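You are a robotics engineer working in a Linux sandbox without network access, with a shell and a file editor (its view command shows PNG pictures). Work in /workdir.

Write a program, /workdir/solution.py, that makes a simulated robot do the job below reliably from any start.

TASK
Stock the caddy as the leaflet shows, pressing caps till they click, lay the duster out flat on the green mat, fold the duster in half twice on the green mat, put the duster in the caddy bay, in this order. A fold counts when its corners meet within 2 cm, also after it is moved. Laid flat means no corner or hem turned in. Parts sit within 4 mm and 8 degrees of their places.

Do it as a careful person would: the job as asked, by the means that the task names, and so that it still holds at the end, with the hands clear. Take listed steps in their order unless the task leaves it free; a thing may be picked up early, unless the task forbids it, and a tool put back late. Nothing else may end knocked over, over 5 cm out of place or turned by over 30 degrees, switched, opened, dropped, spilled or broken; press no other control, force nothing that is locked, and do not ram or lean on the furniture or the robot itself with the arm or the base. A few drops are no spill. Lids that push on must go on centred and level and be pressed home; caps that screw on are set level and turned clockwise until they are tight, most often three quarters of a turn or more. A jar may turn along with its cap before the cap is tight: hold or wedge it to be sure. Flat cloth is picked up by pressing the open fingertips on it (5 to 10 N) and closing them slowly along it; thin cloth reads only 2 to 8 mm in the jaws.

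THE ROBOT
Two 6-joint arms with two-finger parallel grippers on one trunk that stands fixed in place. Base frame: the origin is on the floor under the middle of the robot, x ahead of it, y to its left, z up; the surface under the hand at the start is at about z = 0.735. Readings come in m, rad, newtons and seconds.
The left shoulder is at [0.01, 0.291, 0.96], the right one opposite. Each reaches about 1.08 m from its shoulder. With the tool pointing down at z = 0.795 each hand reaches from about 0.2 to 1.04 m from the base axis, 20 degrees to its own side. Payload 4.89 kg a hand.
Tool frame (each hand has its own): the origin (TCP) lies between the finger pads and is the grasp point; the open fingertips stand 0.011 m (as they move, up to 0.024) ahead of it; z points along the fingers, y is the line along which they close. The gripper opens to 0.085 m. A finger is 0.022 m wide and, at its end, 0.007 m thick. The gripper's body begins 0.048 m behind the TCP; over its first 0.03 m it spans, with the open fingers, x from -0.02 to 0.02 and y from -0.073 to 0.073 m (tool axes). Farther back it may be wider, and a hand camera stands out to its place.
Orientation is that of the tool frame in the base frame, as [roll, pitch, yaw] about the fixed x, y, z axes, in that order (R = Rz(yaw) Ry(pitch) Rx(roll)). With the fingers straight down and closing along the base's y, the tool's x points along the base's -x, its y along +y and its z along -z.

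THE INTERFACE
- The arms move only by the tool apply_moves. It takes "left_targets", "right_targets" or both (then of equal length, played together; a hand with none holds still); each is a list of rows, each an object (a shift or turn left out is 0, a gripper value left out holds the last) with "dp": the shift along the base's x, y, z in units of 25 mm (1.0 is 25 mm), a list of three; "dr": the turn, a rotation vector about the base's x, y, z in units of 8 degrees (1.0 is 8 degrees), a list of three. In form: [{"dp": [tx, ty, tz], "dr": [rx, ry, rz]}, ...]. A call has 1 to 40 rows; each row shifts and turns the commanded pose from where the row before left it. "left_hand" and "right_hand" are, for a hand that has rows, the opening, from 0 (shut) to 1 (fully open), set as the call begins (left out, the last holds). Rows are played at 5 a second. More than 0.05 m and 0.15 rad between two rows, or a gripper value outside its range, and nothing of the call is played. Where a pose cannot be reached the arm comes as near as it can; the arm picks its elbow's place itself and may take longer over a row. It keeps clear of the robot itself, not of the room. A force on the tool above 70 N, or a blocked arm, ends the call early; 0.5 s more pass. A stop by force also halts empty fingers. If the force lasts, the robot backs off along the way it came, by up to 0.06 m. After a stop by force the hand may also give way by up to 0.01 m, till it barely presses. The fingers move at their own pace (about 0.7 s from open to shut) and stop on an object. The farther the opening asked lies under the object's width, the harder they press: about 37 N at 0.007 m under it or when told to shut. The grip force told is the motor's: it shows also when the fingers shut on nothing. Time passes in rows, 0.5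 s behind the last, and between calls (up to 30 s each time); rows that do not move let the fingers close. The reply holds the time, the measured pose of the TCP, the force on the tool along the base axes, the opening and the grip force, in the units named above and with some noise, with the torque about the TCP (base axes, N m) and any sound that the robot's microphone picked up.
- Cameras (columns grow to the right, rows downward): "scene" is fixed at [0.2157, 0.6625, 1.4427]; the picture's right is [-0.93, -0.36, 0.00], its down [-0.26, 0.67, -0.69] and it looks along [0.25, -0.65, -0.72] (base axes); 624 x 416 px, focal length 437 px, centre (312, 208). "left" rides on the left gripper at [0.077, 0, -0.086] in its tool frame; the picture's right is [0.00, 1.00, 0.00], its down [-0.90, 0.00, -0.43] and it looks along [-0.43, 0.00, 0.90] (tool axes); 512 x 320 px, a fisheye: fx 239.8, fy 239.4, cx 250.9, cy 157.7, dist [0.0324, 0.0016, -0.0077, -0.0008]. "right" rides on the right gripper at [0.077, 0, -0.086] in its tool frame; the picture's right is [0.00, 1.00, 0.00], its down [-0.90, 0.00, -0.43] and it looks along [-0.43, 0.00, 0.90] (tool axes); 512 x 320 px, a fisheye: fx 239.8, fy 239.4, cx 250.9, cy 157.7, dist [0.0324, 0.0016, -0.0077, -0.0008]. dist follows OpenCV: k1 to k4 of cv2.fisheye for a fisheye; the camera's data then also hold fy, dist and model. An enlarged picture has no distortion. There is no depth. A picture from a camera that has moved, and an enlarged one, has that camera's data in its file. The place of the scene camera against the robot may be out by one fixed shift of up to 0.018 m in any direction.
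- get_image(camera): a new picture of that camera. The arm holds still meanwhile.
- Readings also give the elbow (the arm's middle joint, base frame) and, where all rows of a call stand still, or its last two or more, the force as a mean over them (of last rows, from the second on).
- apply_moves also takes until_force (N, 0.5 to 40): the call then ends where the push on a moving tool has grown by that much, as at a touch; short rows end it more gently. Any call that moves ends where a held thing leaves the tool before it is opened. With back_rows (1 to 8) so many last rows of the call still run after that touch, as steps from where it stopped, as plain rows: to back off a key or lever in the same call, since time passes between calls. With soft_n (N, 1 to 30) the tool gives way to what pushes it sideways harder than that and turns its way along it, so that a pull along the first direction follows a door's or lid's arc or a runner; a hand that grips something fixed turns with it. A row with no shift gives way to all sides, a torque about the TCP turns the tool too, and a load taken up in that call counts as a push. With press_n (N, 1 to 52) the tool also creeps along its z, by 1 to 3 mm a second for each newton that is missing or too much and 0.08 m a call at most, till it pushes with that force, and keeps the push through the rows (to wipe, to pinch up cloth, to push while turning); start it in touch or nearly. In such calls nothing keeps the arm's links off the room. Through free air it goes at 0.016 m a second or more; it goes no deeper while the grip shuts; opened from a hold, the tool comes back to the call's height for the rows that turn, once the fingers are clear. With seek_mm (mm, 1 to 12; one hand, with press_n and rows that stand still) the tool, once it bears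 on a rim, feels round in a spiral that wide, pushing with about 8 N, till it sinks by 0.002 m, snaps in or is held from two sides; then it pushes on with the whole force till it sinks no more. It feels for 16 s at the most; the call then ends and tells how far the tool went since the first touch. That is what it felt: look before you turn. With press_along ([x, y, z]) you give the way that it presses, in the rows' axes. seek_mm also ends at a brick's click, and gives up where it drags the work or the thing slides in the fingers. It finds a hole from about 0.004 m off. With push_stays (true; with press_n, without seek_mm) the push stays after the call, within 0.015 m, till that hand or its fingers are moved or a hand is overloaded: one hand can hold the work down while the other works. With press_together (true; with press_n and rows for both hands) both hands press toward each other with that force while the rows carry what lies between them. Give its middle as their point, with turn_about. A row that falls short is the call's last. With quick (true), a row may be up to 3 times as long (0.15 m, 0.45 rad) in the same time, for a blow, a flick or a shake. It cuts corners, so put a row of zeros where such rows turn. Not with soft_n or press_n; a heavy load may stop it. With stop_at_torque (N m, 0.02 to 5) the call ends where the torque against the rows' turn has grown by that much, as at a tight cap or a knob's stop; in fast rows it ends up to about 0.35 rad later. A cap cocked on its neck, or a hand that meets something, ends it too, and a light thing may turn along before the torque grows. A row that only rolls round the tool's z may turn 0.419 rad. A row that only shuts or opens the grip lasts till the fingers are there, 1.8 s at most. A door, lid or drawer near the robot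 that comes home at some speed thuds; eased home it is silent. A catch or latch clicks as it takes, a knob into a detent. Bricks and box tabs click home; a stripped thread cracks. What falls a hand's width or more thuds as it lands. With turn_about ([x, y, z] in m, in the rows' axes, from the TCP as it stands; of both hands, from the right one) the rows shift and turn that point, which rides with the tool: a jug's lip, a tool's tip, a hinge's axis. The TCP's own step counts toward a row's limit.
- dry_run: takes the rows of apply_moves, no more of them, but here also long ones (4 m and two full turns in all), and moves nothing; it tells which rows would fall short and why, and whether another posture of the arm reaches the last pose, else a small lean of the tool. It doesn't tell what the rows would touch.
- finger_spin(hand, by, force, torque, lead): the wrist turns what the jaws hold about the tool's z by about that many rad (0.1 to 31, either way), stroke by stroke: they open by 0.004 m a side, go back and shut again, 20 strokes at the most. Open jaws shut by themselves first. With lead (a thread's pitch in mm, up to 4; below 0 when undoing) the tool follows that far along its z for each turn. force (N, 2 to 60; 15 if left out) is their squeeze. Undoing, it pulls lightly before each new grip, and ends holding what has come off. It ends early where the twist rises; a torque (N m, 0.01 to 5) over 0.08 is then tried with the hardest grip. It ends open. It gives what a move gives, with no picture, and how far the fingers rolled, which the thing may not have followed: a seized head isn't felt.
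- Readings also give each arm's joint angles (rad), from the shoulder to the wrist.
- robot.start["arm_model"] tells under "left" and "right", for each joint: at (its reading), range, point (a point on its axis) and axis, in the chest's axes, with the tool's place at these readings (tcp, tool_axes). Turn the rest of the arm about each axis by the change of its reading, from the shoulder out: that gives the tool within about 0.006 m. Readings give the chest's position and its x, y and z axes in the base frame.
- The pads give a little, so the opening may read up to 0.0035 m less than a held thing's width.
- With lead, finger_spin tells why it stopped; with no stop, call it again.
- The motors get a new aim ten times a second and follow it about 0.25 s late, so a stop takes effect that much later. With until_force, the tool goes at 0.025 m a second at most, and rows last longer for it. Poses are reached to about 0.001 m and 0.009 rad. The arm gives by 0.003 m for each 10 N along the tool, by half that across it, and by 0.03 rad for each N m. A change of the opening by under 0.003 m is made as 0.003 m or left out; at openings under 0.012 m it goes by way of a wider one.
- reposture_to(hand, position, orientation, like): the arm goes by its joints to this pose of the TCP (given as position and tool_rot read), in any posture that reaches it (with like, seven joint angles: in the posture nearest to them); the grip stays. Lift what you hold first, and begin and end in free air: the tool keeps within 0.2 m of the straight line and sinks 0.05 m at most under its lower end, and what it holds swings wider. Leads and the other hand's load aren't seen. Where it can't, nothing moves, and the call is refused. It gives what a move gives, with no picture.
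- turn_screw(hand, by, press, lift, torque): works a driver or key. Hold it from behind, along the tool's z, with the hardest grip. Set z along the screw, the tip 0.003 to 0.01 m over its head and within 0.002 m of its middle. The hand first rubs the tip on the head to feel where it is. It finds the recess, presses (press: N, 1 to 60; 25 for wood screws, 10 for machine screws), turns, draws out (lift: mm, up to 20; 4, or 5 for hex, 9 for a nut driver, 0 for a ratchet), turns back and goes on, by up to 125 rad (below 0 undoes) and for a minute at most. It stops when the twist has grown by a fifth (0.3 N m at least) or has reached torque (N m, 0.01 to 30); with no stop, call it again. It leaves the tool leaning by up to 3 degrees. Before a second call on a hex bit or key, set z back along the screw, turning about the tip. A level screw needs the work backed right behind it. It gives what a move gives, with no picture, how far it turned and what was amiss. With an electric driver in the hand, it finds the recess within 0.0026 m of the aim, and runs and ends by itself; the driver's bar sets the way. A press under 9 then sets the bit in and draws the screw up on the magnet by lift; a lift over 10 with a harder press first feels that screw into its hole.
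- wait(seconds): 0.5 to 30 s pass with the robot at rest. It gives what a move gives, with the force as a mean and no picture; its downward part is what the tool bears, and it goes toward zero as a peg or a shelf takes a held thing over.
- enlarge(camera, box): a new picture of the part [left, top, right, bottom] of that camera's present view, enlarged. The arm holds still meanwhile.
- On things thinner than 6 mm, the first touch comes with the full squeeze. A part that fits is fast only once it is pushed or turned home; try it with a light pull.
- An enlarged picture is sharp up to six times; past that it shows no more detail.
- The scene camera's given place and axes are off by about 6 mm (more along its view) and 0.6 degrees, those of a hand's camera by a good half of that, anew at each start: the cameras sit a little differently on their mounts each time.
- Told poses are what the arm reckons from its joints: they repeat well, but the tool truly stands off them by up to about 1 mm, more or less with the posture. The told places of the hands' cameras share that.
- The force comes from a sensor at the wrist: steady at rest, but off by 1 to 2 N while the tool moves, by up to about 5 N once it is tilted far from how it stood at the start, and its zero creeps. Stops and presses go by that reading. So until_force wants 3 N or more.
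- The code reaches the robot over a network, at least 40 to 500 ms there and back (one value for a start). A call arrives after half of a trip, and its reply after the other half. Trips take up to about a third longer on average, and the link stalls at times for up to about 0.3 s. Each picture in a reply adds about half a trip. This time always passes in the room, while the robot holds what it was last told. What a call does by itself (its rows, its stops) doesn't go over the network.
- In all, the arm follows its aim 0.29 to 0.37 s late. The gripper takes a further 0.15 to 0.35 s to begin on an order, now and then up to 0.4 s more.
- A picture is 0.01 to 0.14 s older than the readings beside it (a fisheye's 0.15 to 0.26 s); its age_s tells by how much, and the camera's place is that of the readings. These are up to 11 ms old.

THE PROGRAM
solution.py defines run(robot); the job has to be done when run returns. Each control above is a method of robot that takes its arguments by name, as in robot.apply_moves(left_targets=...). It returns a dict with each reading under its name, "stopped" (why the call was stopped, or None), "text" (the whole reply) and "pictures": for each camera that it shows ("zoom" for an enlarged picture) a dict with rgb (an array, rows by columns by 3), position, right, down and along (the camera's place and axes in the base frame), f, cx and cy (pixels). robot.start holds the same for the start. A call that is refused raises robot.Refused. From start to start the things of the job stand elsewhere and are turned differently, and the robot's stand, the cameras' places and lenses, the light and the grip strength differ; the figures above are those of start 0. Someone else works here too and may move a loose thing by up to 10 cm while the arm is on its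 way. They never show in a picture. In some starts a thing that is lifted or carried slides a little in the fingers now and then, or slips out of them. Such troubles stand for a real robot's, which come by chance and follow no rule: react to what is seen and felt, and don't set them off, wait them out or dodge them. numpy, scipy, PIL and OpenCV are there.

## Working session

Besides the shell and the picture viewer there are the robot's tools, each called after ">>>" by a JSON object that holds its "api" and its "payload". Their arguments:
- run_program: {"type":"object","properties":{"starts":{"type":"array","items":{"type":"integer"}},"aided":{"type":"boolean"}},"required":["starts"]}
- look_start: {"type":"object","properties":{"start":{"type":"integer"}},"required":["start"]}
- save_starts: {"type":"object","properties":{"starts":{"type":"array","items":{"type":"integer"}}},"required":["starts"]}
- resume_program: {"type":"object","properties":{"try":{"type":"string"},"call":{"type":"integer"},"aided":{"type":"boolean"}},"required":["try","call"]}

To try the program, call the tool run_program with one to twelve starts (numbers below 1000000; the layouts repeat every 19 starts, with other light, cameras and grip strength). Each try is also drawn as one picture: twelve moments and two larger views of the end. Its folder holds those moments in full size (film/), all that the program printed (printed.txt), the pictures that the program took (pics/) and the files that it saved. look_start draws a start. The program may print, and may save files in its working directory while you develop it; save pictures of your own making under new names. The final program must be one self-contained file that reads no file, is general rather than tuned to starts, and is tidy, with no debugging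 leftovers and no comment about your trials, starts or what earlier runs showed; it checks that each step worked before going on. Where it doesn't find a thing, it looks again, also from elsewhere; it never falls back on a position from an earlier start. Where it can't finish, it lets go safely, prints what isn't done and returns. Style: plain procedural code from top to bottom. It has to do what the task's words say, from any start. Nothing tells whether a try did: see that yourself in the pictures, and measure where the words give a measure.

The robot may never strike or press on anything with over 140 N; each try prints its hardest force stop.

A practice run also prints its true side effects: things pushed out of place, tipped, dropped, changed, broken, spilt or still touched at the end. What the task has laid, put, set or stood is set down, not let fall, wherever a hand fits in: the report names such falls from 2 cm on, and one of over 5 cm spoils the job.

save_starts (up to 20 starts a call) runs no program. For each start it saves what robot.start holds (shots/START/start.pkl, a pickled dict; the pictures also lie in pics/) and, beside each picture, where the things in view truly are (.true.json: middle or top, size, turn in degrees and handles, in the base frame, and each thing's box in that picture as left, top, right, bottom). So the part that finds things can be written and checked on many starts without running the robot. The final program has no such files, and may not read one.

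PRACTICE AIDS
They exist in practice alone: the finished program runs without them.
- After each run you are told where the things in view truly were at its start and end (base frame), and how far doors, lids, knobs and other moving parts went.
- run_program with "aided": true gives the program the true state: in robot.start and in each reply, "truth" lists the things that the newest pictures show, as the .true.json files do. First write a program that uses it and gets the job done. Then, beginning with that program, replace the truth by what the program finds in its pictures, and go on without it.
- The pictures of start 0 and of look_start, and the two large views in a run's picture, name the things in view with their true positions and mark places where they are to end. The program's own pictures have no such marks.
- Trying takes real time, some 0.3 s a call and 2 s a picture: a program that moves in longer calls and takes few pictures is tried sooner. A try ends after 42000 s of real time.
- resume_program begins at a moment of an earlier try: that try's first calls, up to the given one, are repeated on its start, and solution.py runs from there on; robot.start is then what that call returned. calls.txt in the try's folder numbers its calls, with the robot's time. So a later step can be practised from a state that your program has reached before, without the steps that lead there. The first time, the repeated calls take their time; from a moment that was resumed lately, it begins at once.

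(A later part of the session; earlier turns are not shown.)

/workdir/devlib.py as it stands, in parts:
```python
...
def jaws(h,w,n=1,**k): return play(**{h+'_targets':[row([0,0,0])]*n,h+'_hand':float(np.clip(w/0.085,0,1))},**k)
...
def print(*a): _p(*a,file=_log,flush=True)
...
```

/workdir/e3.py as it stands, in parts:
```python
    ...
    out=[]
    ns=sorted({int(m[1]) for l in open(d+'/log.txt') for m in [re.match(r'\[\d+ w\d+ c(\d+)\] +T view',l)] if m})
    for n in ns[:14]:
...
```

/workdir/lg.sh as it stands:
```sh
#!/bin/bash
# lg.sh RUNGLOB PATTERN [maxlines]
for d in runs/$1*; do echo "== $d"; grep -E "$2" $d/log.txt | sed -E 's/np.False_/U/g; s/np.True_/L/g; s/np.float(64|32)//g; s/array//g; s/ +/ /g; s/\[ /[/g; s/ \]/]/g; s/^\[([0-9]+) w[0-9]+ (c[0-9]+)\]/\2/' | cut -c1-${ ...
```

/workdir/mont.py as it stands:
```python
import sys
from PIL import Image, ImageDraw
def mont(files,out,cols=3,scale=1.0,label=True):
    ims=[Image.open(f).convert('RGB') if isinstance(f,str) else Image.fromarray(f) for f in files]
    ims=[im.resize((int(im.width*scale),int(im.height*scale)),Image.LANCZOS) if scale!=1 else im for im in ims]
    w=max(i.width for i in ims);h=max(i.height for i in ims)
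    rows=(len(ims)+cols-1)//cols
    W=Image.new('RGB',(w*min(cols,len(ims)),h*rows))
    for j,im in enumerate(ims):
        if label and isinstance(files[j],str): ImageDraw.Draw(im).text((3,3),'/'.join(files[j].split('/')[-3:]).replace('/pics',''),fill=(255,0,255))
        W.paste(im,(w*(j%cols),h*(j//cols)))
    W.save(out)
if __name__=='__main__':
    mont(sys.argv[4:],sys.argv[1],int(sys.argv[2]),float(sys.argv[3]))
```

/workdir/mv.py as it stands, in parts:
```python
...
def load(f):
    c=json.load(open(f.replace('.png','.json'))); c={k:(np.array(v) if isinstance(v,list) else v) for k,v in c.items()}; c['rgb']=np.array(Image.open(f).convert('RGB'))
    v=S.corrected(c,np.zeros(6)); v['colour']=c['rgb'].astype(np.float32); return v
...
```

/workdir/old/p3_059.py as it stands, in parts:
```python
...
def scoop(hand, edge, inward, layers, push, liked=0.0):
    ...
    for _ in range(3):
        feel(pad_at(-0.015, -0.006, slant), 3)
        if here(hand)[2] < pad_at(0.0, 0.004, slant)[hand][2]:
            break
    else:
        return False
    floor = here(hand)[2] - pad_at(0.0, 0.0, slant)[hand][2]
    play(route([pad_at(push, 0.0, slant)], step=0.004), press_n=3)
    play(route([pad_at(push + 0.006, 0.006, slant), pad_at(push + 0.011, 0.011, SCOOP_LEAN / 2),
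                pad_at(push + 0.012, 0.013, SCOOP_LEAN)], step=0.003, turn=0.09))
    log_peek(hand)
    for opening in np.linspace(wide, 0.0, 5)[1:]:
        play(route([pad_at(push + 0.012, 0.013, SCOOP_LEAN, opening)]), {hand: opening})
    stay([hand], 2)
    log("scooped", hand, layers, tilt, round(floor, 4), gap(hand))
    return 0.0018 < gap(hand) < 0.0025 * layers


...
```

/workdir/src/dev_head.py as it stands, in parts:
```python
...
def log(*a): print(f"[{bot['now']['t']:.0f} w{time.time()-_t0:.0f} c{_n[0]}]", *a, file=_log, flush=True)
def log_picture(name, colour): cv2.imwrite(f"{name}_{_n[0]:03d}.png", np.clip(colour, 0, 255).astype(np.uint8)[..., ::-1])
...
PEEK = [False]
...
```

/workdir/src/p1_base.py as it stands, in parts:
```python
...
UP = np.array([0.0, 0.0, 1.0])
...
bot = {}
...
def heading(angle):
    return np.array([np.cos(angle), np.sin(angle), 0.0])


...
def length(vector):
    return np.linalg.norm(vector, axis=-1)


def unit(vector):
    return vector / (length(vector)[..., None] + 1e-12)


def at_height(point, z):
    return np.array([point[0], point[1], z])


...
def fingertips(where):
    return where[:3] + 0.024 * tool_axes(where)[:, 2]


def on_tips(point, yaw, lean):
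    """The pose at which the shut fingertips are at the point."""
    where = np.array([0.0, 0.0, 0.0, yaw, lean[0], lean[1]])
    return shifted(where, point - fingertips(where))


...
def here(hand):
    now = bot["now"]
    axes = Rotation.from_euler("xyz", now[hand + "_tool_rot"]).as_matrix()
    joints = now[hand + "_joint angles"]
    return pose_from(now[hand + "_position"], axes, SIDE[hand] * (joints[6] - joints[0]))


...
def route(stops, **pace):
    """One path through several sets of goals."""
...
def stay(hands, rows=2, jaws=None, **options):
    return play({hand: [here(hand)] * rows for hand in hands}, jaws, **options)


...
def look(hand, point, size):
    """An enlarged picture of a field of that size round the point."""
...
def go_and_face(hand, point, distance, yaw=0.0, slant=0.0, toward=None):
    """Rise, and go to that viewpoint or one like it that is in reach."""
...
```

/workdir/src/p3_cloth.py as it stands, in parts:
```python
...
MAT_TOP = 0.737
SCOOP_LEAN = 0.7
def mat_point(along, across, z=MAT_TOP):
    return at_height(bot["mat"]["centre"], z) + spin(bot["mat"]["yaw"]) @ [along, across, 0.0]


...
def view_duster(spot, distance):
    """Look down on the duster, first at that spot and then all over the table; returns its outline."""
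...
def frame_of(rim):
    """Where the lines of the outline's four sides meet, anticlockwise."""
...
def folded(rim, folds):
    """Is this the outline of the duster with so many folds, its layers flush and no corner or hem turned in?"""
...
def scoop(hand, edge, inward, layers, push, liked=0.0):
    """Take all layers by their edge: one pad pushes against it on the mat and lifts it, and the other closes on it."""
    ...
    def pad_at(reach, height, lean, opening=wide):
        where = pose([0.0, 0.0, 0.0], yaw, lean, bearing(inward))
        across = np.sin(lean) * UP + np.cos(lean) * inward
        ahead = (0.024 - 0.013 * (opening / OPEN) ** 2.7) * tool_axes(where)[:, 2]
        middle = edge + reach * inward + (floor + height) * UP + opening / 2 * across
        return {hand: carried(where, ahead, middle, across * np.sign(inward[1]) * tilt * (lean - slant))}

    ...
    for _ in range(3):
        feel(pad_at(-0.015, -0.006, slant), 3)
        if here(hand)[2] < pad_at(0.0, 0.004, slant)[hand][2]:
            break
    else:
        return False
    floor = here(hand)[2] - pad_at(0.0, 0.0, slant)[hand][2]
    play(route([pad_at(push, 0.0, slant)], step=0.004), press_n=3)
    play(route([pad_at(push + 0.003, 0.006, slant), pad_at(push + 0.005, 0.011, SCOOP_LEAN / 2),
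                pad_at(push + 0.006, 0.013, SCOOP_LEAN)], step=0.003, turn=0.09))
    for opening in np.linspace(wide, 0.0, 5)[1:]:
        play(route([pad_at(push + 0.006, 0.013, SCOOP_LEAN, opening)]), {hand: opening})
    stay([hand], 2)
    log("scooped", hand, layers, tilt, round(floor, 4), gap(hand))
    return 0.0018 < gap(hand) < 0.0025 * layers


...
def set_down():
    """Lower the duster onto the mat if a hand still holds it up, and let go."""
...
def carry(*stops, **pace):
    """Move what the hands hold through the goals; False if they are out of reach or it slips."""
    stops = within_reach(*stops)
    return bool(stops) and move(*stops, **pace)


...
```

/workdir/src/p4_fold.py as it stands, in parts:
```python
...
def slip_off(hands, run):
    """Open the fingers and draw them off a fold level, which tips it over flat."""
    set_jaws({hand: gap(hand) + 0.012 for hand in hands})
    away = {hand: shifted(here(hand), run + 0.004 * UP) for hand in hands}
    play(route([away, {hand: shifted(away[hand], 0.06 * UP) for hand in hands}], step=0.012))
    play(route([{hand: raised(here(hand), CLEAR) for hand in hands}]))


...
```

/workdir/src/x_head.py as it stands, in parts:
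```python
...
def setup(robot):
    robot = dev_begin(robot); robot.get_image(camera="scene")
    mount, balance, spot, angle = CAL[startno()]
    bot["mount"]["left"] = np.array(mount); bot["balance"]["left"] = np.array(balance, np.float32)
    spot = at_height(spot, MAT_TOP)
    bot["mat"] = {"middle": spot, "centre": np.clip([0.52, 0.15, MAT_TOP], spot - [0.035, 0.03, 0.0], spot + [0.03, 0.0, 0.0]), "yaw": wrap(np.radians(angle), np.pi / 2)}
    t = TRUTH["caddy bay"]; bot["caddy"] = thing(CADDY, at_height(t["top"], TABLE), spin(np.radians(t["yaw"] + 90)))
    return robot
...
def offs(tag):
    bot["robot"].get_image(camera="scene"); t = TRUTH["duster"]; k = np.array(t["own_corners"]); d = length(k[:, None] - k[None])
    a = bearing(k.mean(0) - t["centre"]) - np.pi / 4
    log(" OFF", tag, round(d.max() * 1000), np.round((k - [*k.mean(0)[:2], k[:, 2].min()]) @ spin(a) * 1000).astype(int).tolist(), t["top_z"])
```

```bash
cd /workdir && python3 f2.py 066 | cut -c1-260 | head -70; ls runs/066_start40/*.png | tr '\n' ' ' | sed 's#runs/066_start40/##g'
```

```text
== runs/066_start34
c596 strip top752 (2,1)[-2,0] z1,3 (3,0)[1,3] z1,15 | F1 0.5 [-1 0 0 1] [4 1 1 6] -4 4 | heights [ 1 12] | scooped right 2 0.0 0.0011 0.0
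c630 strip top754 (2,1)[-2,0] z1,3 (3,0)[1,3] z1,15 | F1 0.49 [-3 -0 -2 -1] [4 8 1 6] -3 8 | scooped right 2 0.0 0.001 0.0
c649 strip top753 (2,1)[-12,-22] z3,1 (3,0)[1,4] z1,15 | F1 0.49 [-3 1 -1 -1] [13 2 6 2] -5 11 | scooped right 2 0.0 0.0011 0.0023 | straddled 0.0023 0.0023
c675 released top768 max18 nb[17,4,17,14] [[3,5,14],[-3,-8,5],[-5,-5,6],[4,8,0]]
c677 released top768 max19 nb[17,4,18,15] [[3,5,14],[-3,-8,5],[-5,-5,6],[4,9,0]]
c686 view top768 max19 nb[17,2,18,15] [[3,5,15],[-3,-8,6],[-4,-6,7],[4,9,1]] | F2 0.25 [-25 1 11 19] [2 9 6 5] -1 6
c915 strip top748 (2,1)[-13,8] z6,11 (3,0)[2,0] z1,7 | F1 0.5 [-4 1 -1 1] [1 1 0 6] -4 3 | heights [4 8] | scooped right 2 0.0 0.0013 0.0109
c949 strip top751 (2,1)[-13,12] z6,12 (3,0)[2,0] z1,7 | F1 0.49 [-5 -0 -2 -1] [1 2 1 5] -3 3 | scooped right 2 0.0 0.0013 0.0026 | straddled 0.0026 0.0026
c975 released top76 max45 nb[42,35,34,7] [[13,7,6],[-16,-23,2],[-14,9,15],[17,7,0]]
c977 released top76 max45 nb[43,36,34,7] [[13,7,6],[-16,-24,2],[-14,9,15],[17,7,0]]
c986 view top759 max45 nb[43,35,35,7] [[13,7,7],[-16,-24,3],[-15,9,15],[17,7,1]] | F2 0.26 [-4 1 9 14] [ 4 2 10 7] -4 8 | heights [14 9] | scooped right 4 0.0 0.0018 0.0023
c1042 view top763 max48 nb[47,41,25,7] [[9,12,11],[-6,-32,7],[-13,8,7],[12,12,5]]
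== runs/066_start38
c709 strip top749 (3,2)[5,-2] z10,5 (1,0)[-8,-1] z1,6 | F1 0.5 [-1 1 0 1] [5 1 2 5] -4 4 | heights [6 8] | scooped right 2 0.0 0.0007 0.0022 | straddled 0.0025 0.0022
c750 released top763 max23 nb[8,23,9,15] [[4,4,7],[1,3,0],[-6,-2,21],[1,-7,17]]
c752 released top761 max15 nb[9,15,8,8] [[4,3,8],[0,2,0],[-4,-1,14],[1,-4,9]]
c761 view top759 max15 nb[9,15,8,8] [[4,3,9],[0,2,1],[-4,-1,15],[1,-4,10]] | F2 0.25 [-1 -0 -0 5] [2 3 6 3] -1 4 | heights [ 9 14] | scooped right 4 0.0 0.0011 0.0022
c806 view top766 max20 nb[4,20,8,17] [[-1,7,8],[-4,8,5],[-1,-8,16],[5,-9,11]] | F2 0.25 [-3 -0 1 12] [ 1 3 14 3] -2 12
== runs/066_start39
c606 strip top755 (1,0)[1,3] z11,13 (3,2)[-11,-3] z18,1 | F1 0.5 [ 0 1 -0 3] [ 5 1 1 11] -4 7 | heights [9 9] | scooped right 2 0.0 0.0006 0.002 | straddled 0.0023 0.002
c647 released top763 max27 nb[9,27,20,14] [[4,-2,25],[-5,0,23],[8,4,0],[-5,0,15]]
c649 released top763 max22 nb[11,22,19,12] [[5,-1,13],[-4,-1,19],[6,3,0],[-7,-2,13]]
c658 view top76 max22 nb[11,22,20,12] [[5,-1,14],[-4,-2,20],[6,3,1],[-7,-2,15]] | F2 0.25 [-6 -2 2 6] [2 4 4 8] -1 6 | heights [19 12] | scooped right 4 0.0 0.0005 0.0023
c703 view top764 max27 nb[13,27,21,21] [[11,-5,13],[1,-7,21],[-3,14,5],[-9,-2,18]] | F2 0.26 [-5 -0 4 13] [ 2 3 15 3] -3 13
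== runs/066_start40
c584 strip top753 (1,0)[3,2] z1,5 (3,2)[-7,-3] z16,5 | F1 0.5 [-1 -1 -1 2] [6 1 1 5] -4 4 | heights [ 2 12] | scooped right 2 0.0 0.0009 0.002 | straddled 0.0023 0.002
c625 released top769 max46 nb[30,46,15,3] [[4,-1,13],[-21,-9,27],[12,7,0],[4,2,12]]
c627 released top769 max40 nb[28,40,8,6] [[4,-1,9],[-18,-10,24],[10,5,0],[5,4,6]]
c636 view top769 max41 nb[29,41,7,8] [[5,-1,15],[-18,-10,31],[10,6,6],[5,6,11]] | F2 0.24 [-5 -3 1 3] [2 4 4 4] -1 3 | heights [22 11] | scooped right 4 0.0 0.0009 0.0023
c681 view top767 max27 nb[18,27,16,22] [[11,-7,14],[-6,-11,17],[2,13,7],[-6,6,19]] | F2 0.26 [-6 -1 4 15] [ 2 2 19 4] -2 16
c719 view top767 max35 nb[19,29,12,30] [[11,-8,14],[-2,-15,2],[-1,7,21],[-7,16,17]]
== runs/066_start41
c550 strip top753 (1,0)[5,2] z1,7 (3,2)[-3,26] z1,3 | F1 0.49 [-2 2 -3 -2] [ 4 1 1 14] -3 10 | heights [3 5] | scooped right 2 0.0 0.0007 0.0019 | straddled 0.0024 0.0019
c591 released top777 max46 nb[19,46,17,26] [[-4,1,25],[-14,-6,39],[11,-5,0],[8,11,4]]
c593 released top771 max40 nb[24,40,16,18] [[-7,0,10],[-11,-3,33],[11,-7,0],[7,8,3]]
c602 view top771 max40 nb[24,40,16,18] [[-7,0,11],[-11,-3,34],[11,-7,1],[7,8,4]] | F2 0.25 [-6 -3 0 7] [4 3 7 5] -2 4 | heights [17 21] | scooped right 4 0.0 0.0011 0.0024
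c647 view top765 max33 nb[18,33,10,25] [[7,-10,12],[0,-12,28],[0,12,5],[-9,9,7]] | F2 0.25 [-4 -3 -0 18] [ 3 0 19 4] -3 15
== runs/066_start52

== runs/066_start61
c739 strip top765 (2,1)[-10,-16] z19,28 (3,0)[-4,-6] z3,23 | F1 0.5 [-2 2 -2 3] [8 1 0 6] -3 6 | heights [24 19] | scooped right 2 0.0 -0.0001 0.002 | straddled 0.0027 0.002
c780 released top772 max37 nb[17,21,33,20] [[14,2,18],[-2,-2,14],[-22,2,11],[9,-4,0]]
c782 released top772 max33 nb[16,18,29,20] [[13,3,18],[-1,0,10],[-19,1,10],[8,-3,0]]
c791 view top771 max33 nb[16,18,29,20] [[13,3,20],[-1,0,12],[-19,1,12],[8,-3,2]] | F2 0.25 [-4 2 2 5] [2 3 3 5] -1 3 | heights [10 16] | scooped right 4 0.0 0.0002 0.0031
c836 view top762 max19 nb[18,8,19,18] [[3,7,25],[3,-7,14],[-4,-9,17],[0,7,7]] | F2 0.26 [ 0 0 2 13] [ 1 1 15 7] -2 14
== runs/066_start63

== runs/066_start65
c968 strip top756 (3,0)[-3,10] z10,16 (2,1)[3,2] z9,1 | F1 0.5 [-0 0 -1 1] [0 1 4 8] -3 5 | heights [5 7] | scooped right 2 0.0 0.0003 0.0 | F1 0.49 [-2 -0 -3 -1] [2 2 4 7] -2 5 | F1 0.49 [-4 1 -3 -1] [8 3 4 8] -3 8 | scooped right 2 0.0 0.0005 0.0024 | stradd
c1048 released top765 max48 nb[22,8,48,37] [[-11,6,7],[9,11,0],[10,13,8],[-10,-30,14]]
c1050 released top765 max46 nb[22,8,46,37] [[-11,7,8],[9,11,0],[10,13,8],[-9,-29,14]]
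c1059 view top764 max46 nb[22,8,46,37] [[-11,7,9],[9,11,1],[10,13,9],[-9,-29,15]] | F2 0.25 [-5 -5 0 13] [ 1 11 2 1] -6 8 | heights [ 6 21] | scooped right 4 0.0 0.0002 0.0024
c1115 view top773 max50 nb[25,7,48,29] [[-7,-6,11],[0,17,5],[0,17,12],[6,-30,20]] | F2 0.24 [-16 -7 -3 30] [ 8 6 12 9] -9 11
== runs/066_start68
c650 strip top747 (3,2)[-1,1] z1,3 (1,0)[0,0] z10,1 | F1 0.5 [-1 -1 -2 1] [0 0 6 5] -4 4 | heights [6 3] | scooped right 2 0.0 0.0003 0.0021 | straddled 0.0023 0.0021
c877 strip top757 (3,0)[25,2] z20,1 (2,1)[26,10] z1,1 | F1 0.5 [-3 1 3 9] [ 1 9 5 22] -3 16
c907 strip top758 (3,0)[9,31] z20,1 (2,1)[23,23] z1,1
== runs/066_start70
c580 strip top753 (3,0)[1,0] z1,2 (2,1)[-1,4] z1,16 | F1 0.5 [-1 1 -1 -1] [3 1 1 8] -5 5 | heights [-1 10] | scooped right 2 0.0 0.0003 0.0019 | straddled 0.0024 0.0019
c621 released top768 max32 nb[17,15,32,11] [[0,-3,30],[5,0,14],[5,4,0],[-11,-2,27]]
c623 released top76 max23 nb[3,14,23,12] [[3,-1,16],[2,-1,13],[2,3,0],[-9,-2,19]]
c632 view top758 max23 nb[3,14,23,12] [[4,-1,17],[3,-1,14],[3,3,1],[-8,-2,20]] | F2 0.25 [-3 -2 2 4] [2 6 4 6] -2 4 | heights [16 15] | scooped right 4 0.0 0.0003 0.0019
c678 view top761 max23 nb[16,16,23,13] [[10,-4,15],[-4,2,19],[-5,10,5],[-2,-9,18]] | F2 0.25 [-4 -0 1 14] [ 1 2 18 4] -2 14
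== runs/066_start75

clutter_066.png clutter_097.png clutter_136.png clutter_167.png clutter_216.png clutter_251.png clutter_284.png clutter_293.png clutter_320.png clutter_357.png film.png mat_029.png plan_414.png plan_434.png plan_444.png plan_471.png plan_498.png plan_506.png plan_536.png plan_556.png plan_584.png plan_590.png plan_636.png plan_642.png plan_681.png plan_701.png plan_711.png plan_719.png plan_725.png plan_744.png plan_754.png plan_781.png plan_808.png plan_835.png plan_862.png plan_889.png plan_898.png side_595.png side_599.png side_647.png side_651.png 
```

```bash
cd /workdir && python3 -c "import mujoco; print(mujoco.__version__)"; python3 --version; python3 -m pip list 2>/dev/null | awk '{printf "%s ", $1}'; cat build.py
```

```text
3.10.0
Python 3.13.15
import sys,os,re
parts=[f for f in ('p1_base','p2_parts','p3_cloth','p4_fold','p5_run') if os.path.exists(f'src/{f}.py')]
s='\n\n'.join(open(f'src/{f}.py').read() for f in parts)
if sys.argv[1]=='final':
    s=''.join(l for l in s.splitlines(True) if not re.match(r'\s*log(_\w+)?\(',l))
else:
    s+='\n\n'+open('src/dev_head.py').read()+open('src/x_head.py').read()+'\n'+open(sys.argv[2]).read()
compile(s,'solution.py','exec'); open('solution.py','w').write(s)
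```

```bash
cd /workdir && python3 - <<'E'
import glob,cv2
from mont import mont
ims=[]
for s,ns in ((40,(595,599,647,651)),(41,None),(38,None),(39,None),(70,None)):
    fs=sorted(glob.glob(f'runs/066_start{s}/side_*.png'))[:4]
    for f in fs:
        im=cv2.resize(cv2.imread(f),(340,340),interpolation=cv2.INTER_AREA)[40:300,:,::-1].copy(); cv2.putText(im,f[14:],(4,14),0,0.45,(255,255,255),1); ims.append(im)
mont(ims,'v/b.png',4)
E
python3 - <<'E'
import json,glob
for s in (0,6,18,3):
    d={}
    for f in glob.glob(f'/workdir/shots/{s}/pics/*.true.json'):
        j=json.load(open(f)); j=j if isinstance(j,list) else j.get('things',j)
        for t in j: d[t['name']]=t
    for n in d:
        if any(k in n for k in ('leaf','tape','mat','bay','cleaning caddy')): print(s,{k:v for k,v in d[n].items() if k not in('box',)})
E
```

```text
0 {'name': 'cleaning caddy', 'centre': [0.417, -0.156, 0.748], 'size': [0.202, 0.251, 0.026], 'yaw': -88.0, 'tilt': 0, 'foot_top_z': [0.735, 0.761]}
0 {'name': 'green mat', 'top': [0.458, 0.171, 0.737], 'size': [0.4, 0.42], 'yaw': -86.0}
0 {'name': 'caddy bay', 'top': [0.393, -0.156, 0.741], 'size': [0.192, 0.192], 'yaw': -88.0}
6 {'name': 'cleaning caddy', 'centre': [0.45, 0.02, 0.749], 'size': [0.202, 0.251, 0.026], 'yaw': 1.0, 'tilt': 0, 'foot_top_z': [0.735, 0.763]}
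6 {'name': 'green mat', 'top': [0.484, 0.338, 0.737], 'size': [0.4, 0.42], 'yaw': -84.0}
6 {'name': 'caddy bay', 'top': [0.45, -0.005, 0.742], 'size': [0.192, 0.192], 'yaw': 1.0}
6 {'name': 'leaflet', 'centre': [0.825, 0.335, 0.868], 'size': [0.42, 0.193, 0.265], 'yaw': -84.0, 'tilt': 0, 'foot_top_z': [0.735, 1.0]}
18 {'name': 'cleaning caddy', 'centre': [0.57, -0.133, 0.748], 'size': [0.202, 0.251, 0.026], 'yaw': -93.0, 'tilt': 0, 'foot_top_z': [0.735, 0.761]}
18 {'name': 'green mat', 'top': [0.653, 0.189, 0.737], 'size': [0.4, 0.42], 'yaw': -93.0}
18 {'name': 'caddy bay', 'top': [0.545, -0.132, 0.741], 'size': [0.192, 0.192], 'yaw': -93.0}
3 {'name': 'cleaning caddy', 'centre': [0.483, -0.076, 0.749], 'size': [0.202, 0.251, 0.026], 'yaw': -8.0, 'tilt': 1, 'foot_top_z': [0.735, 0.764]}
3 {'name': 'green mat', 'top': [0.505, 0.19, 0.737], 'size': [0.4, 0.42], 'yaw': -84.0}
3 {'name': 'caddy bay', 'top': [0.48, -0.1, 0.742], 'size': [0.192, 0.192], 'yaw': -8.0}
```

View /workdir/v/b.png

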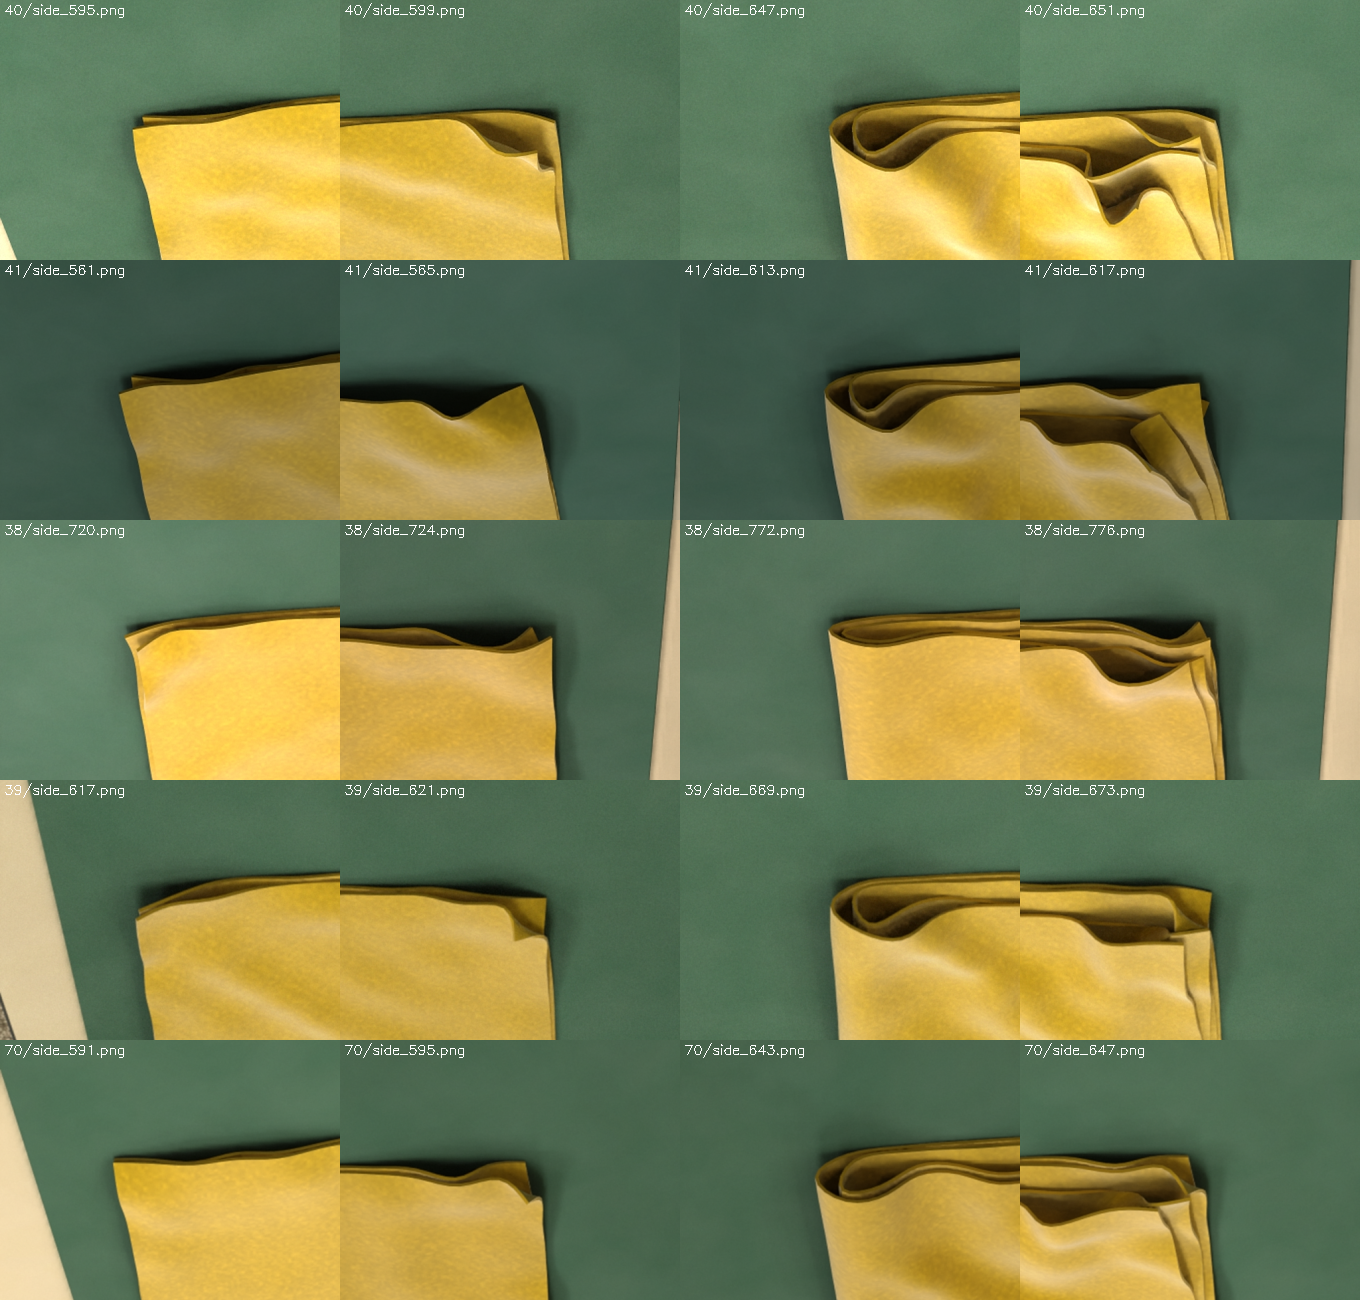

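```bash
cd /workdir && cat > st.py <<'E'
# st.py RUNPREFIX... : moved corners against the left TCP (straddled, placed) and against the far pair (placed, released); outer layer first
import sys,glob,re,ast,numpy as np
for p in sys.argv[1:]:
  for d in sorted(glob.glob(f'runs/{p}*')):
    L=[l for l in open(d+'/log.txt') if ' T ' in l and '[[' in l]; K=[np.array(ast.literal_eval(l[l.index('[['):])) for l in L]
    for i,l in enumerate(L):
        if 'T straddled' in l and i+3<len(L) and 'placed' in L[i+1]:
            s=K[i-2]; o=np.argsort(s[:,0]); mv=sorted(o[:2],key=lambda k:s[k,2]); fb=min(o[2:],key=lambda k:s[k,2])
            print(d[5:],'str',K[i][mv].tolist(),'pl',K[i+1][mv].tolist(),'| off',*[(K[i+j][mv]-K[i+j][fb]).tolist() for j in (1,2,3)])
E
python3 st.py 063 064 065 066 067 | tr -d ' ' | sed 's/]]/]] /g'; ls runs/064_start0/*.png runs/065_start0/*.png | tr '\n' ' '
```

```text
064_start0str[[-22,13,-39],[-10,15,-29]] pl[[-16,41,-13],[-4,31,-15]] |off[[-23,3,18],[-11,-7,16]] [[10,-4,14],[15,-13,11]] [[14,-6,7],[18,-12,-7]] 
065_start0str[[-25,16,-39],[-12,18,-29]] pl[[-13,43,-11],[-8,33,-15]] |off[[-32,7,21],[-27,-3,17]] [[3,-5,20],[0,-8,13]] [[7,-4,5],[7,-6,-2]] 
066_start34str[[-17,0,-41],[-23,2,-39]] pl[[-14,32,-37],[-15,36,-36]] |off[[-25,-9,4],[-26,-5,5]] [[-7,-16,5],[-9,-13,6]] [[-7,-17,5],[-9,-14,6]] 
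066_start34str[[-19,20,-30],[4,-2,-29]] pl[[-8,35,-6],[-9,11,-27]] |off[[-46,-2,32],[-47,-26,11]] [[-31,2,15],[-33,-30,2]] [[-31,2,15],[-33,-31,2]] 
066_start38str[[-11,21,-35],[-7,19,-26]] pl[[-17,39,-21],[0,30,-15]] |off[[-41,7,18],[-24,-2,24]] [[-7,-5,21],[0,-10,17]] [[-4,-3,14],[1,-6,9]] 
066_start39str[[-14,15,-35],[-15,18,-32]] pl[[-8,37,-22],[0,36,-15]] |off[[-38,8,17],[-30,7,24]] [[-13,-4,23],[-4,-6,25]] [[-10,-4,19],[-1,-4,13]] 
066_start40str[[-20,2,-41],[-22,12,-39]] pl[[-27,22,-16],[-2,39,-17]] |off[[-59,-14,19],[-34,3,18]] [[-33,-16,27],[-8,-8,13]] [[-28,-15,24],[-6,-6,9]] 
066_start41str[[-19,8,-38],[-19,16,-39]] pl[[-16,40,-20],[-9,39,-22]] |off[[-40,4,14],[-33,3,12]] [[-22,-17,35],[-12,-10,21]] [[-18,-11,30],[-14,-8,7]] 
066_start61str[[-25,19,-36],[-1,15,-41]] pl[[-10,40,-6],[-19,31,-23]] |off[[-37,16,31],[-46,7,14]] [[-31,6,11],[-11,2,14]] [[-27,4,10],[-9,3,10]] 
066_start65str[[1,0,-23],[-15,7,-34]] pl[[-6,11,-19],[-16,37,-11]] |off[[-36,-23,20],[-46,3,28]] [[-19,-41,14],[-20,-5,7]] [[-18,-40,14],[-20,-4,8]] 
066_start70str[[-19,15,-38],[-22,19,-28]] pl[[-17,40,-15],[-2,39,-9]] |off[[-48,9,23],[-33,8,29]] [[-16,-6,27],[-5,-7,30]] [[-11,-5,19],[1,-4,16]] 
067_start0str[[-24,15,-41],[-12,17,-31]] pl[[-18,43,-10],[-7,35,-13]] |off[[-41,14,19],[-30,6,16]] [[-5,-2,17],[0,-3,10]] [[-1,-3,9],[1,-4,5]] 
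runs/064_start0/film.png runs/064_start0/peek_037.png runs/064_start0/peek_041.png runs/064_start0/peek_069.png runs/064_start0/plan_015.png runs/064_start0/plan_054.png runs/064_start0/plan_082.png runs/065_start0/film.png runs/065_start0/plan_015.png runs/065_start0/plan_052.png 
```

```bash
cd /workdir && cat ims.py | head -20; python3 - <<'E'
import glob,cv2
from mont import mont
fs=sorted(glob.glob('runs/06[034]_start0/*.png')); fs=[f for f in fs if 'plan' not in f and 'film' not in f]; print(fs)
ims=[]
for f in fs[:12]:
    im=cv2.resize(cv2.imread(f),(340,340),interpolation=cv2.INTER_AREA)[:,:,::-1].copy(); cv2.putText(im,f[5:],(4,14),0,0.45,(255,255,255),1); ims.append(im)
mont(ims,'v/b.png',4)
E
```

```text
import sys,glob,re,cv2,numpy as np
# ims.py cols size RUN [skip-regex] : all saved pictures of a run in call order
cols,size=int(sys.argv[1]),int(sys.argv[2]); tiles=[]
fs=sorted([f for f in glob.glob(f'runs/{sys.argv[3]}*/*_[0-9]*.png') if re.search(sys.argv[4] if len(sys.argv)>4 else '.',f.split('/')[-1])],key=lambda f:(f.split('/')[1],int(re.findall(r'(\d+)\.png',f)[0])))
for f in fs:
    im=cv2.imread(f)
    if 'plan' in f:
        h=cv2.cvtColor(im,cv2.COLOR_BGR2HSV); m=np.argwhere((h[...,0]>19)&(h[...,0]<32)&(h[...,1]>140)); c=np.median(m,0).astype(int); half=110 if len(m)<30000 else 200
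        im=cv2.copyMakeBorder(im,half,half,half,half,0)[c[0]:c[0]+2*half,c[1]:c[1]+2*half]
    im=cv2.resize(im,(size,size),interpolation=cv2.INTER_AREA if im.shape[0]>size else cv2.INTER_CUBIC)
    cv2.putText(im,f.split('start')[1][:-4],(3,14),0,0.45,(255,255,255),1); tiles.append(im)
while len(tiles)%cols: tiles.append(np.zeros_like(tiles[0]))
cv2.imwrite('v/b.png',np.vstack([np.hstack(tiles[i:i+cols]) for i in range(0,len(tiles),cols)]))
['runs/060_start0/peek_022.png', 'runs/060_start0/peek_034.png', 'runs/060_start0/peek_038.png', 'runs/060_start0/peek_043.png', 'runs/060_start0/peek_047.png', 'runs/060_start0/side_081.png', 'runs/063_start0/peek_038.png', 'runs/063_start0/peek_042.png', 'runs/064_start0/peek_037.png', 'runs/064_start0/peek_041.png', 'runs/064_start0/peek_069.png']
```

View /workdir/v/b.png

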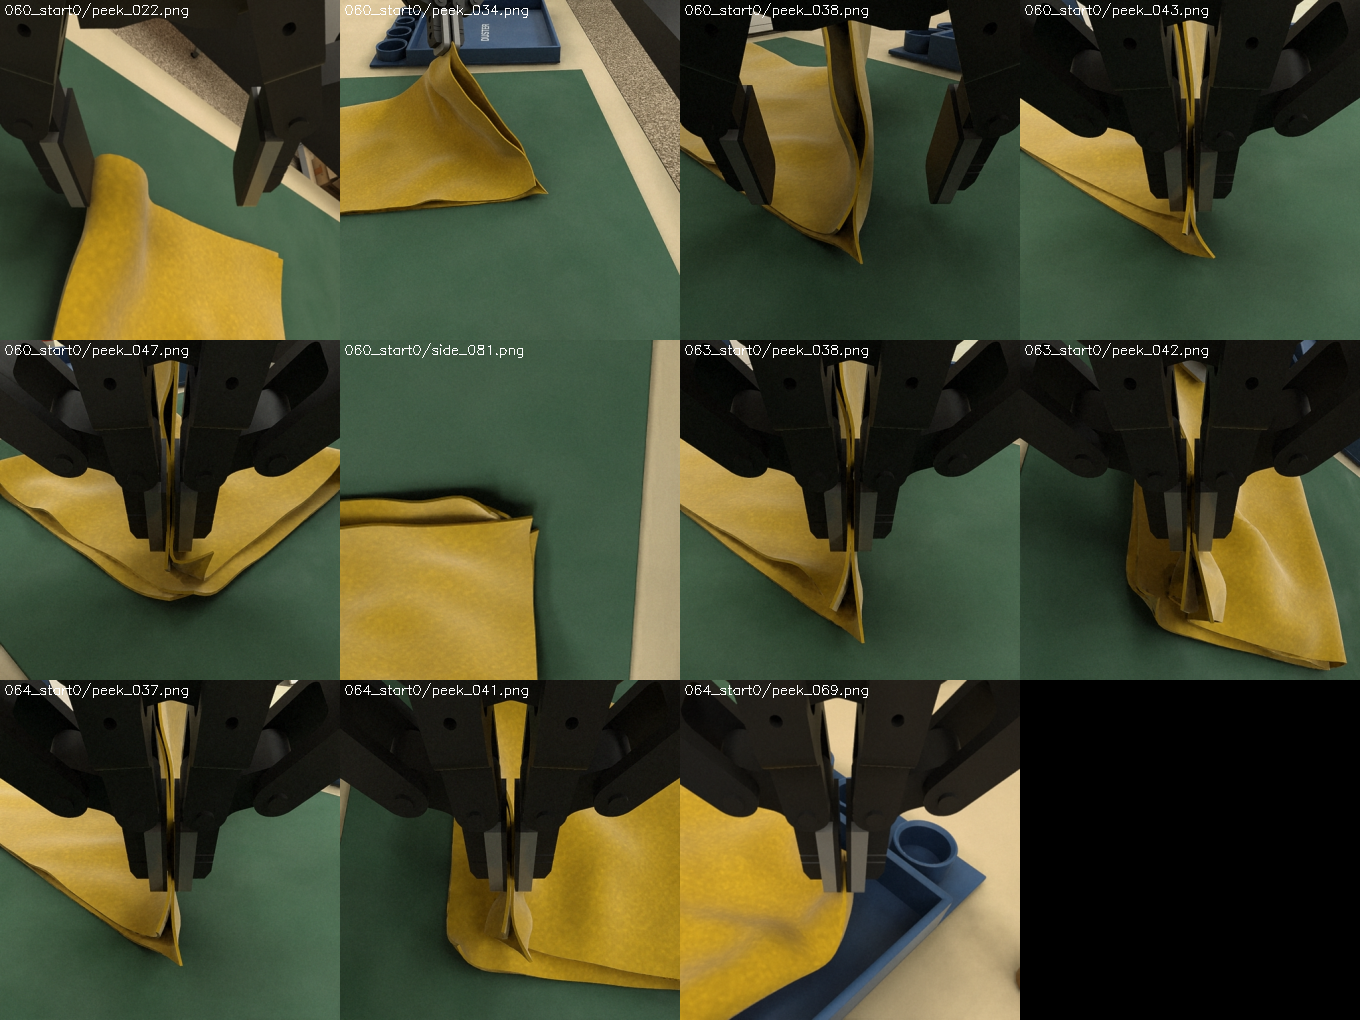

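```bash
cd /workdir && cp src/p3_cloth.py old/p3_067.py && cp src/p4_fold.py old/p4_067.py
python3 - <<'E'
s=open('src/p3_cloth.py').read()
a=s.index('    play(route([pad_at(push + 0.003, 0.006, slant)'); b=s.index('    stay([hand], 2)\n    log("scooped"')
s=s[:a]+'''    play(route([pad_at(push + 0.006, 0.006, slant), pad_at(push + 0.011, 0.011, SCOOP_LEAN / 2),
                pad_at(push + 0.012, 0.012, SCOOP_LEAN)], step=0.003, turn=0.09))
    for opening in np.linspace(wide, 0.0, 5)[1:]:
        play(route([pad_at(push + 0.012, 0.012, SCOOP_LEAN, opening)]), {hand: opening})
'''+s[b:]
open('src/p3_cloth.py','w').write(s)
E
cat > src/m_drag.py <<'E'
def run(robot):
    global play
    try:
        robot = setup(robot); PEEK[0] = False; set_down()
        rim = view_duster(mat_point(0.04, -0.03, MAT_TOP + 0.008), 0.55); offs("packet"); folded(rim, 2)
        frame = frame_of(rim)
        corner = frame[np.argmax(frame @ heading(bot["mat"]["yaw"] - 2.1)[:2])]
        inward = at_height(unit(frame.mean(0) - corner), 0.0)
        corner = at_height(corner, MAT_TOP) + inward * ((rim - corner) @ inward[:2]).min()
        go_and_face("left", corner, 0.42, -1.45, 1.15)
        plain = play
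        def shot():
            log_picture("own", np.rot90(look("right", fingertips(here("right")) + 0.02 * inward, 0.13)["rgb"], 2))
            log_picture("side", np.rot90(look("left", fingertips(here("right")) + 0.02 * inward, 0.15)["rgb"], 2))
        def spy(paths, jaws=None, **k):
            r = plain(paths, jaws, **k)
            if here("right")[2] < 0.8 and length(here("right")[4:]) > 0.5 and (not jaws or jaws["right"] < 0.04): shot()
            return r
        play = spy
        scoop("right", corner, inward, 4, 0.005); offs("scooped"); play = plain
        grip = here("right")
        for where in (on_tips(corner + 0.05 * UP, grip[3], grip[4:]), on_tips(corner - 0.08 * inward + 0.055 * UP, grip[3], grip[4:]),
            on_tips(corner - 0.11 * inward + 0.028 * UP, grip[3], 0.0 * inward)):
            carry({"right": where}, step=0.012); offs("way"); shot()
        slip_off(["right"], -0.015 * inward); offs("off")
    except Exception:
        log("FAILED", traceback.format_exc()[-600:])
E
python3 build.py dev src/m_drag.py; grep -n "^ *\(28[7-9]\|29[0-2]\|7[3-7]\)\b" runs/067_start0/calls.txt | cut -c1-120; for s in 38 39 40 41 68 70; do echo $s; grep -m1 "STAGE 1" runs/066_start$s/log.txt; grep -m1 " mat " runs/066_start$s/log.txt; done
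```

```text
73:73 111.1 s apply_moves
74:74 111.3 s dry_run
75:75 116.9 s apply_moves
76:76 117.1 s get_image
77:77 120.1 s apply_moves
287:287 491.7 s dry_run
288:288 494.7 s apply_moves
289:289 495.8 s apply_moves
290:290 495.9 s enlarge
291:291 496.2 s dry_run
292:292 499.6 s apply_moves
38
[1109 w3228 c681] STAGE 1 0
[38 w55 c29] mat [0.479 0.172 0.737] [376. 397.] 3.8
39
[993 w2672 c578] STAGE 1 0
[42 w60 c29] mat [0.624 0.195 0.737] [417. 397.] 2.7
40
[847 w2382 c556] STAGE 1 0
[37 w56 c29] mat [0.514 0.221 0.737] [419. 397.] 5.5
41
[858 w2410 c522] STAGE 1 0
[38 w57 c29] mat [0.505 0.19  0.737] [417. 396.] 6.4
68
[963 w2866 c622] STAGE 1 0
[35 w50 c29] mat [0.535 0.274 0.737] [396. 416.] 86.6
70
[848 w2546 c552] STAGE 1 0
[36 w51 c29] mat [0.611 0.288 0.737] [414. 394.] 5.7
```

>>> {"api": "resume_program", "payload": {"try": "067_start0", "call": 290, "aided": true}}

```text
start 0: the program ran to its end; ended at 560 s after 57 calls; force stops 0; side effects: none; picture: runs/068_start0/film.png
truly, at the start (base frame, m): cleaning caddy middle [0.417, -0.156, 0.748], turned -88.0 degrees; cleaner bottle middle [0.706, -0.31, 0.779], turned -120.0 degrees; swab tube middle [0.391, -0.35, 0.77], turned -94.0 degrees; dusting brush middle [0.513, -0.306, 0.775], turned -5.0 degrees; air blower middle [0.398, -0.481, 0.787], turned 50.0 degrees; bottle cap middle [0.591, -0.359, 0.747], turned 0.0 degrees; tube cap middle [0.521, -0.357, 0.745], turned -156.0 degrees; brush cap middle [0.323, -0.324, 0.749], turned 140.0 degrees; duster middle [0.694, -0.178, 0.755], its own corners [[0.612, -0.231, 0.739], [0.607, -0.146, 0.741], [0.744, -0.201, 0.755], [0.746, -0.27, 0.736]], 21% lying open; green mat top [0.458, 0.171, 0.737], turned -86.0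 degrees; caddy bay top [0.393, -0.156, 0.741], turned -88.0 degrees; radio housing middle [0.563, -0.574, 0.795], turned -86.0 degrees; short antenna middle [0.628, -0.499, 0.784], turned 94.0 degrees; channel knob middle [0.46, -0.531, 0.745], turned 94.0 degrees; antenna holder middle [0.628, -0.499, 0.747], turned -86.0 degrees; volume knob middle [0.435, -0.612, 0.743], turned 94.0 degrees
truly, at the end (base frame, m): cleaning caddy middle [0.413, -0.276, 0.757], turned -146.0 degrees; cleaner bottle middle [0.706, -0.31, 0.779], turned -120.0 degrees; swab tube middle [0.353, -0.393, 0.77], turned -83.0 degrees; dusting brush middle [0.442, -0.445, 0.775], turned 11.0 degrees; air blower middle [0.398, -0.481, 0.787], turned 50.0 degrees; bottle cap middle [0.591, -0.359, 0.747], turned 0.0 degrees; brush cap middle [0.309, -0.344, 0.749], turned -126.0 degrees; duster middle [0.46, 0.028, 0.741], its own corners [[0.515, 0.096, 0.751], [0.521, 0.098, 0.746], [0.522, 0.104, 0.75], [0.519, 0.107, 0.747]], 26% lying open; green mat top [0.458, 0.171, 0.737], turned -86.0 degrees; caddy bay top [0.4, -0.257, 0.748], turned -146.0 degrees; red tape gun middle [0.407, 0.482, 0.764], turned 14.0 degrees; leaflet middle [0.796, 0.153, 0.868], turned -86.0 degrees
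truly, parts that move: spares carton right top flap turns from 90 (shut) to 0 (open) degrees: -0 at the start, -0 to -0 on the way, -0 at the end; spares carton back top flap turns from 90 (shut) to 0 (open) degrees: 0 at the start, 0 to 0 on the way, 0 at the end; spares carton right wall turns from 90 (shut) to 0 (open) degrees: 2 at the start, 2 to 2 on the way, 2 at the end; spares carton back wall turns from 90 (shut) to 0 (open) degrees: 178 at the start, 178 to 178 on the way, 178 at the end; spares carton back bottom flap turns from 90 (shut) to 0 (open) degrees: 0 at the start, 0 to 0 on the way, 0 at the end
```

```bash
cd /workdir; W=220 ./lg.sh 068 "OFF|scooped|READY|FAILED|STOP" 40; python3 ims.py 6 235 068 'own|side'
```

```text
== runs/068_start0
c14 OFF packet 10 [[-2, -1, 9], [0, -2, 5], [2, 0, 4], [-1, 2, 0]] 0.756
c37 scooped right 4 0.0 0.0005 0.0027
c38 OFF scooped 11 [[-5, -4, 5], [1, -2, 2], [3, 1, 4], [0, 4, 0]] 0.759
c41 OFF way 10 [[-4, -4, 4], [2, -3, 1], [2, 2, 4], [0, 4, 0]] 0.796
c46 OFF way 11 [[-4, -4, 4], [2, -3, 0], [2, 2, 4], [0, 5, 0]] 0.802
c51 OFF way 11 [[-5, -4, 5], [1, -4, 0], [3, 2, 5], [0, 5, 2]] 0.777
c57 OFF off 12 [[-5, -5, 5], [1, -3, 0], [3, 2, 4], [0, 6, 1]] 0.755
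```

View /workdir/v/b.png

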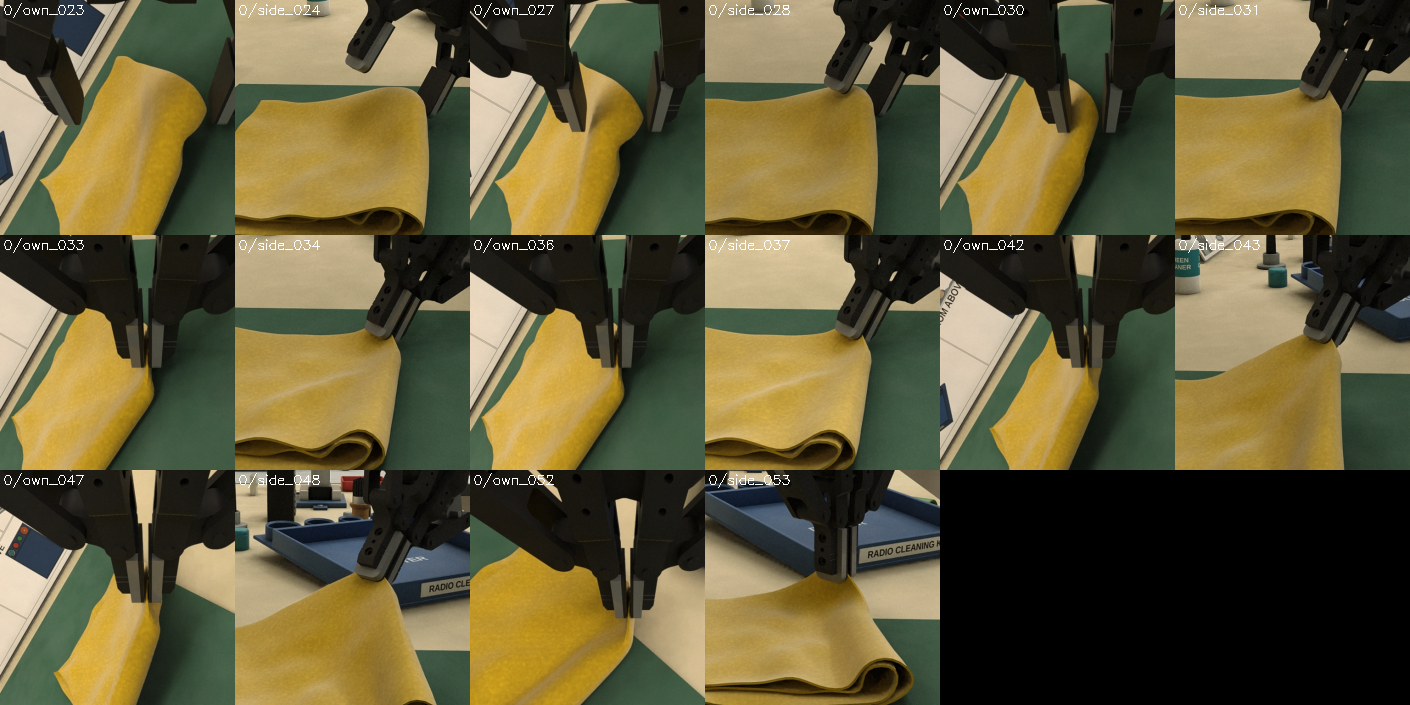

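```bash
cd /workdir && python3 - <<'E'
s=open('src/p3_cloth.py').read()
a=s.index('    play(route([pad_at(push + 0.006, 0.006, slant)'); b=s.index('    stay([hand], 2)\n    log("scooped"')
s=s[:a]+'''    play(route([pad_at(push + 0.004, 0.006, slant), pad_at(push + 0.008, 0.014, SCOOP_LEAN / 2),
                pad_at(push + 0.011, 0.022, SCOOP_LEAN), pad_at(push + 0.016, 0.032, 0.85)], step=0.003, turn=0.09))
    for opening in np.linspace(wide, 0.0, 5)[1:]:
        play(route([pad_at(push + 0.016, 0.032, 0.85, opening)]), {hand: opening})
'''+s[b:]
open('src/p3_cloth.py','w').write(s)
E
python3 build.py dev src/m_drag.py
```

```text
(no output)
```

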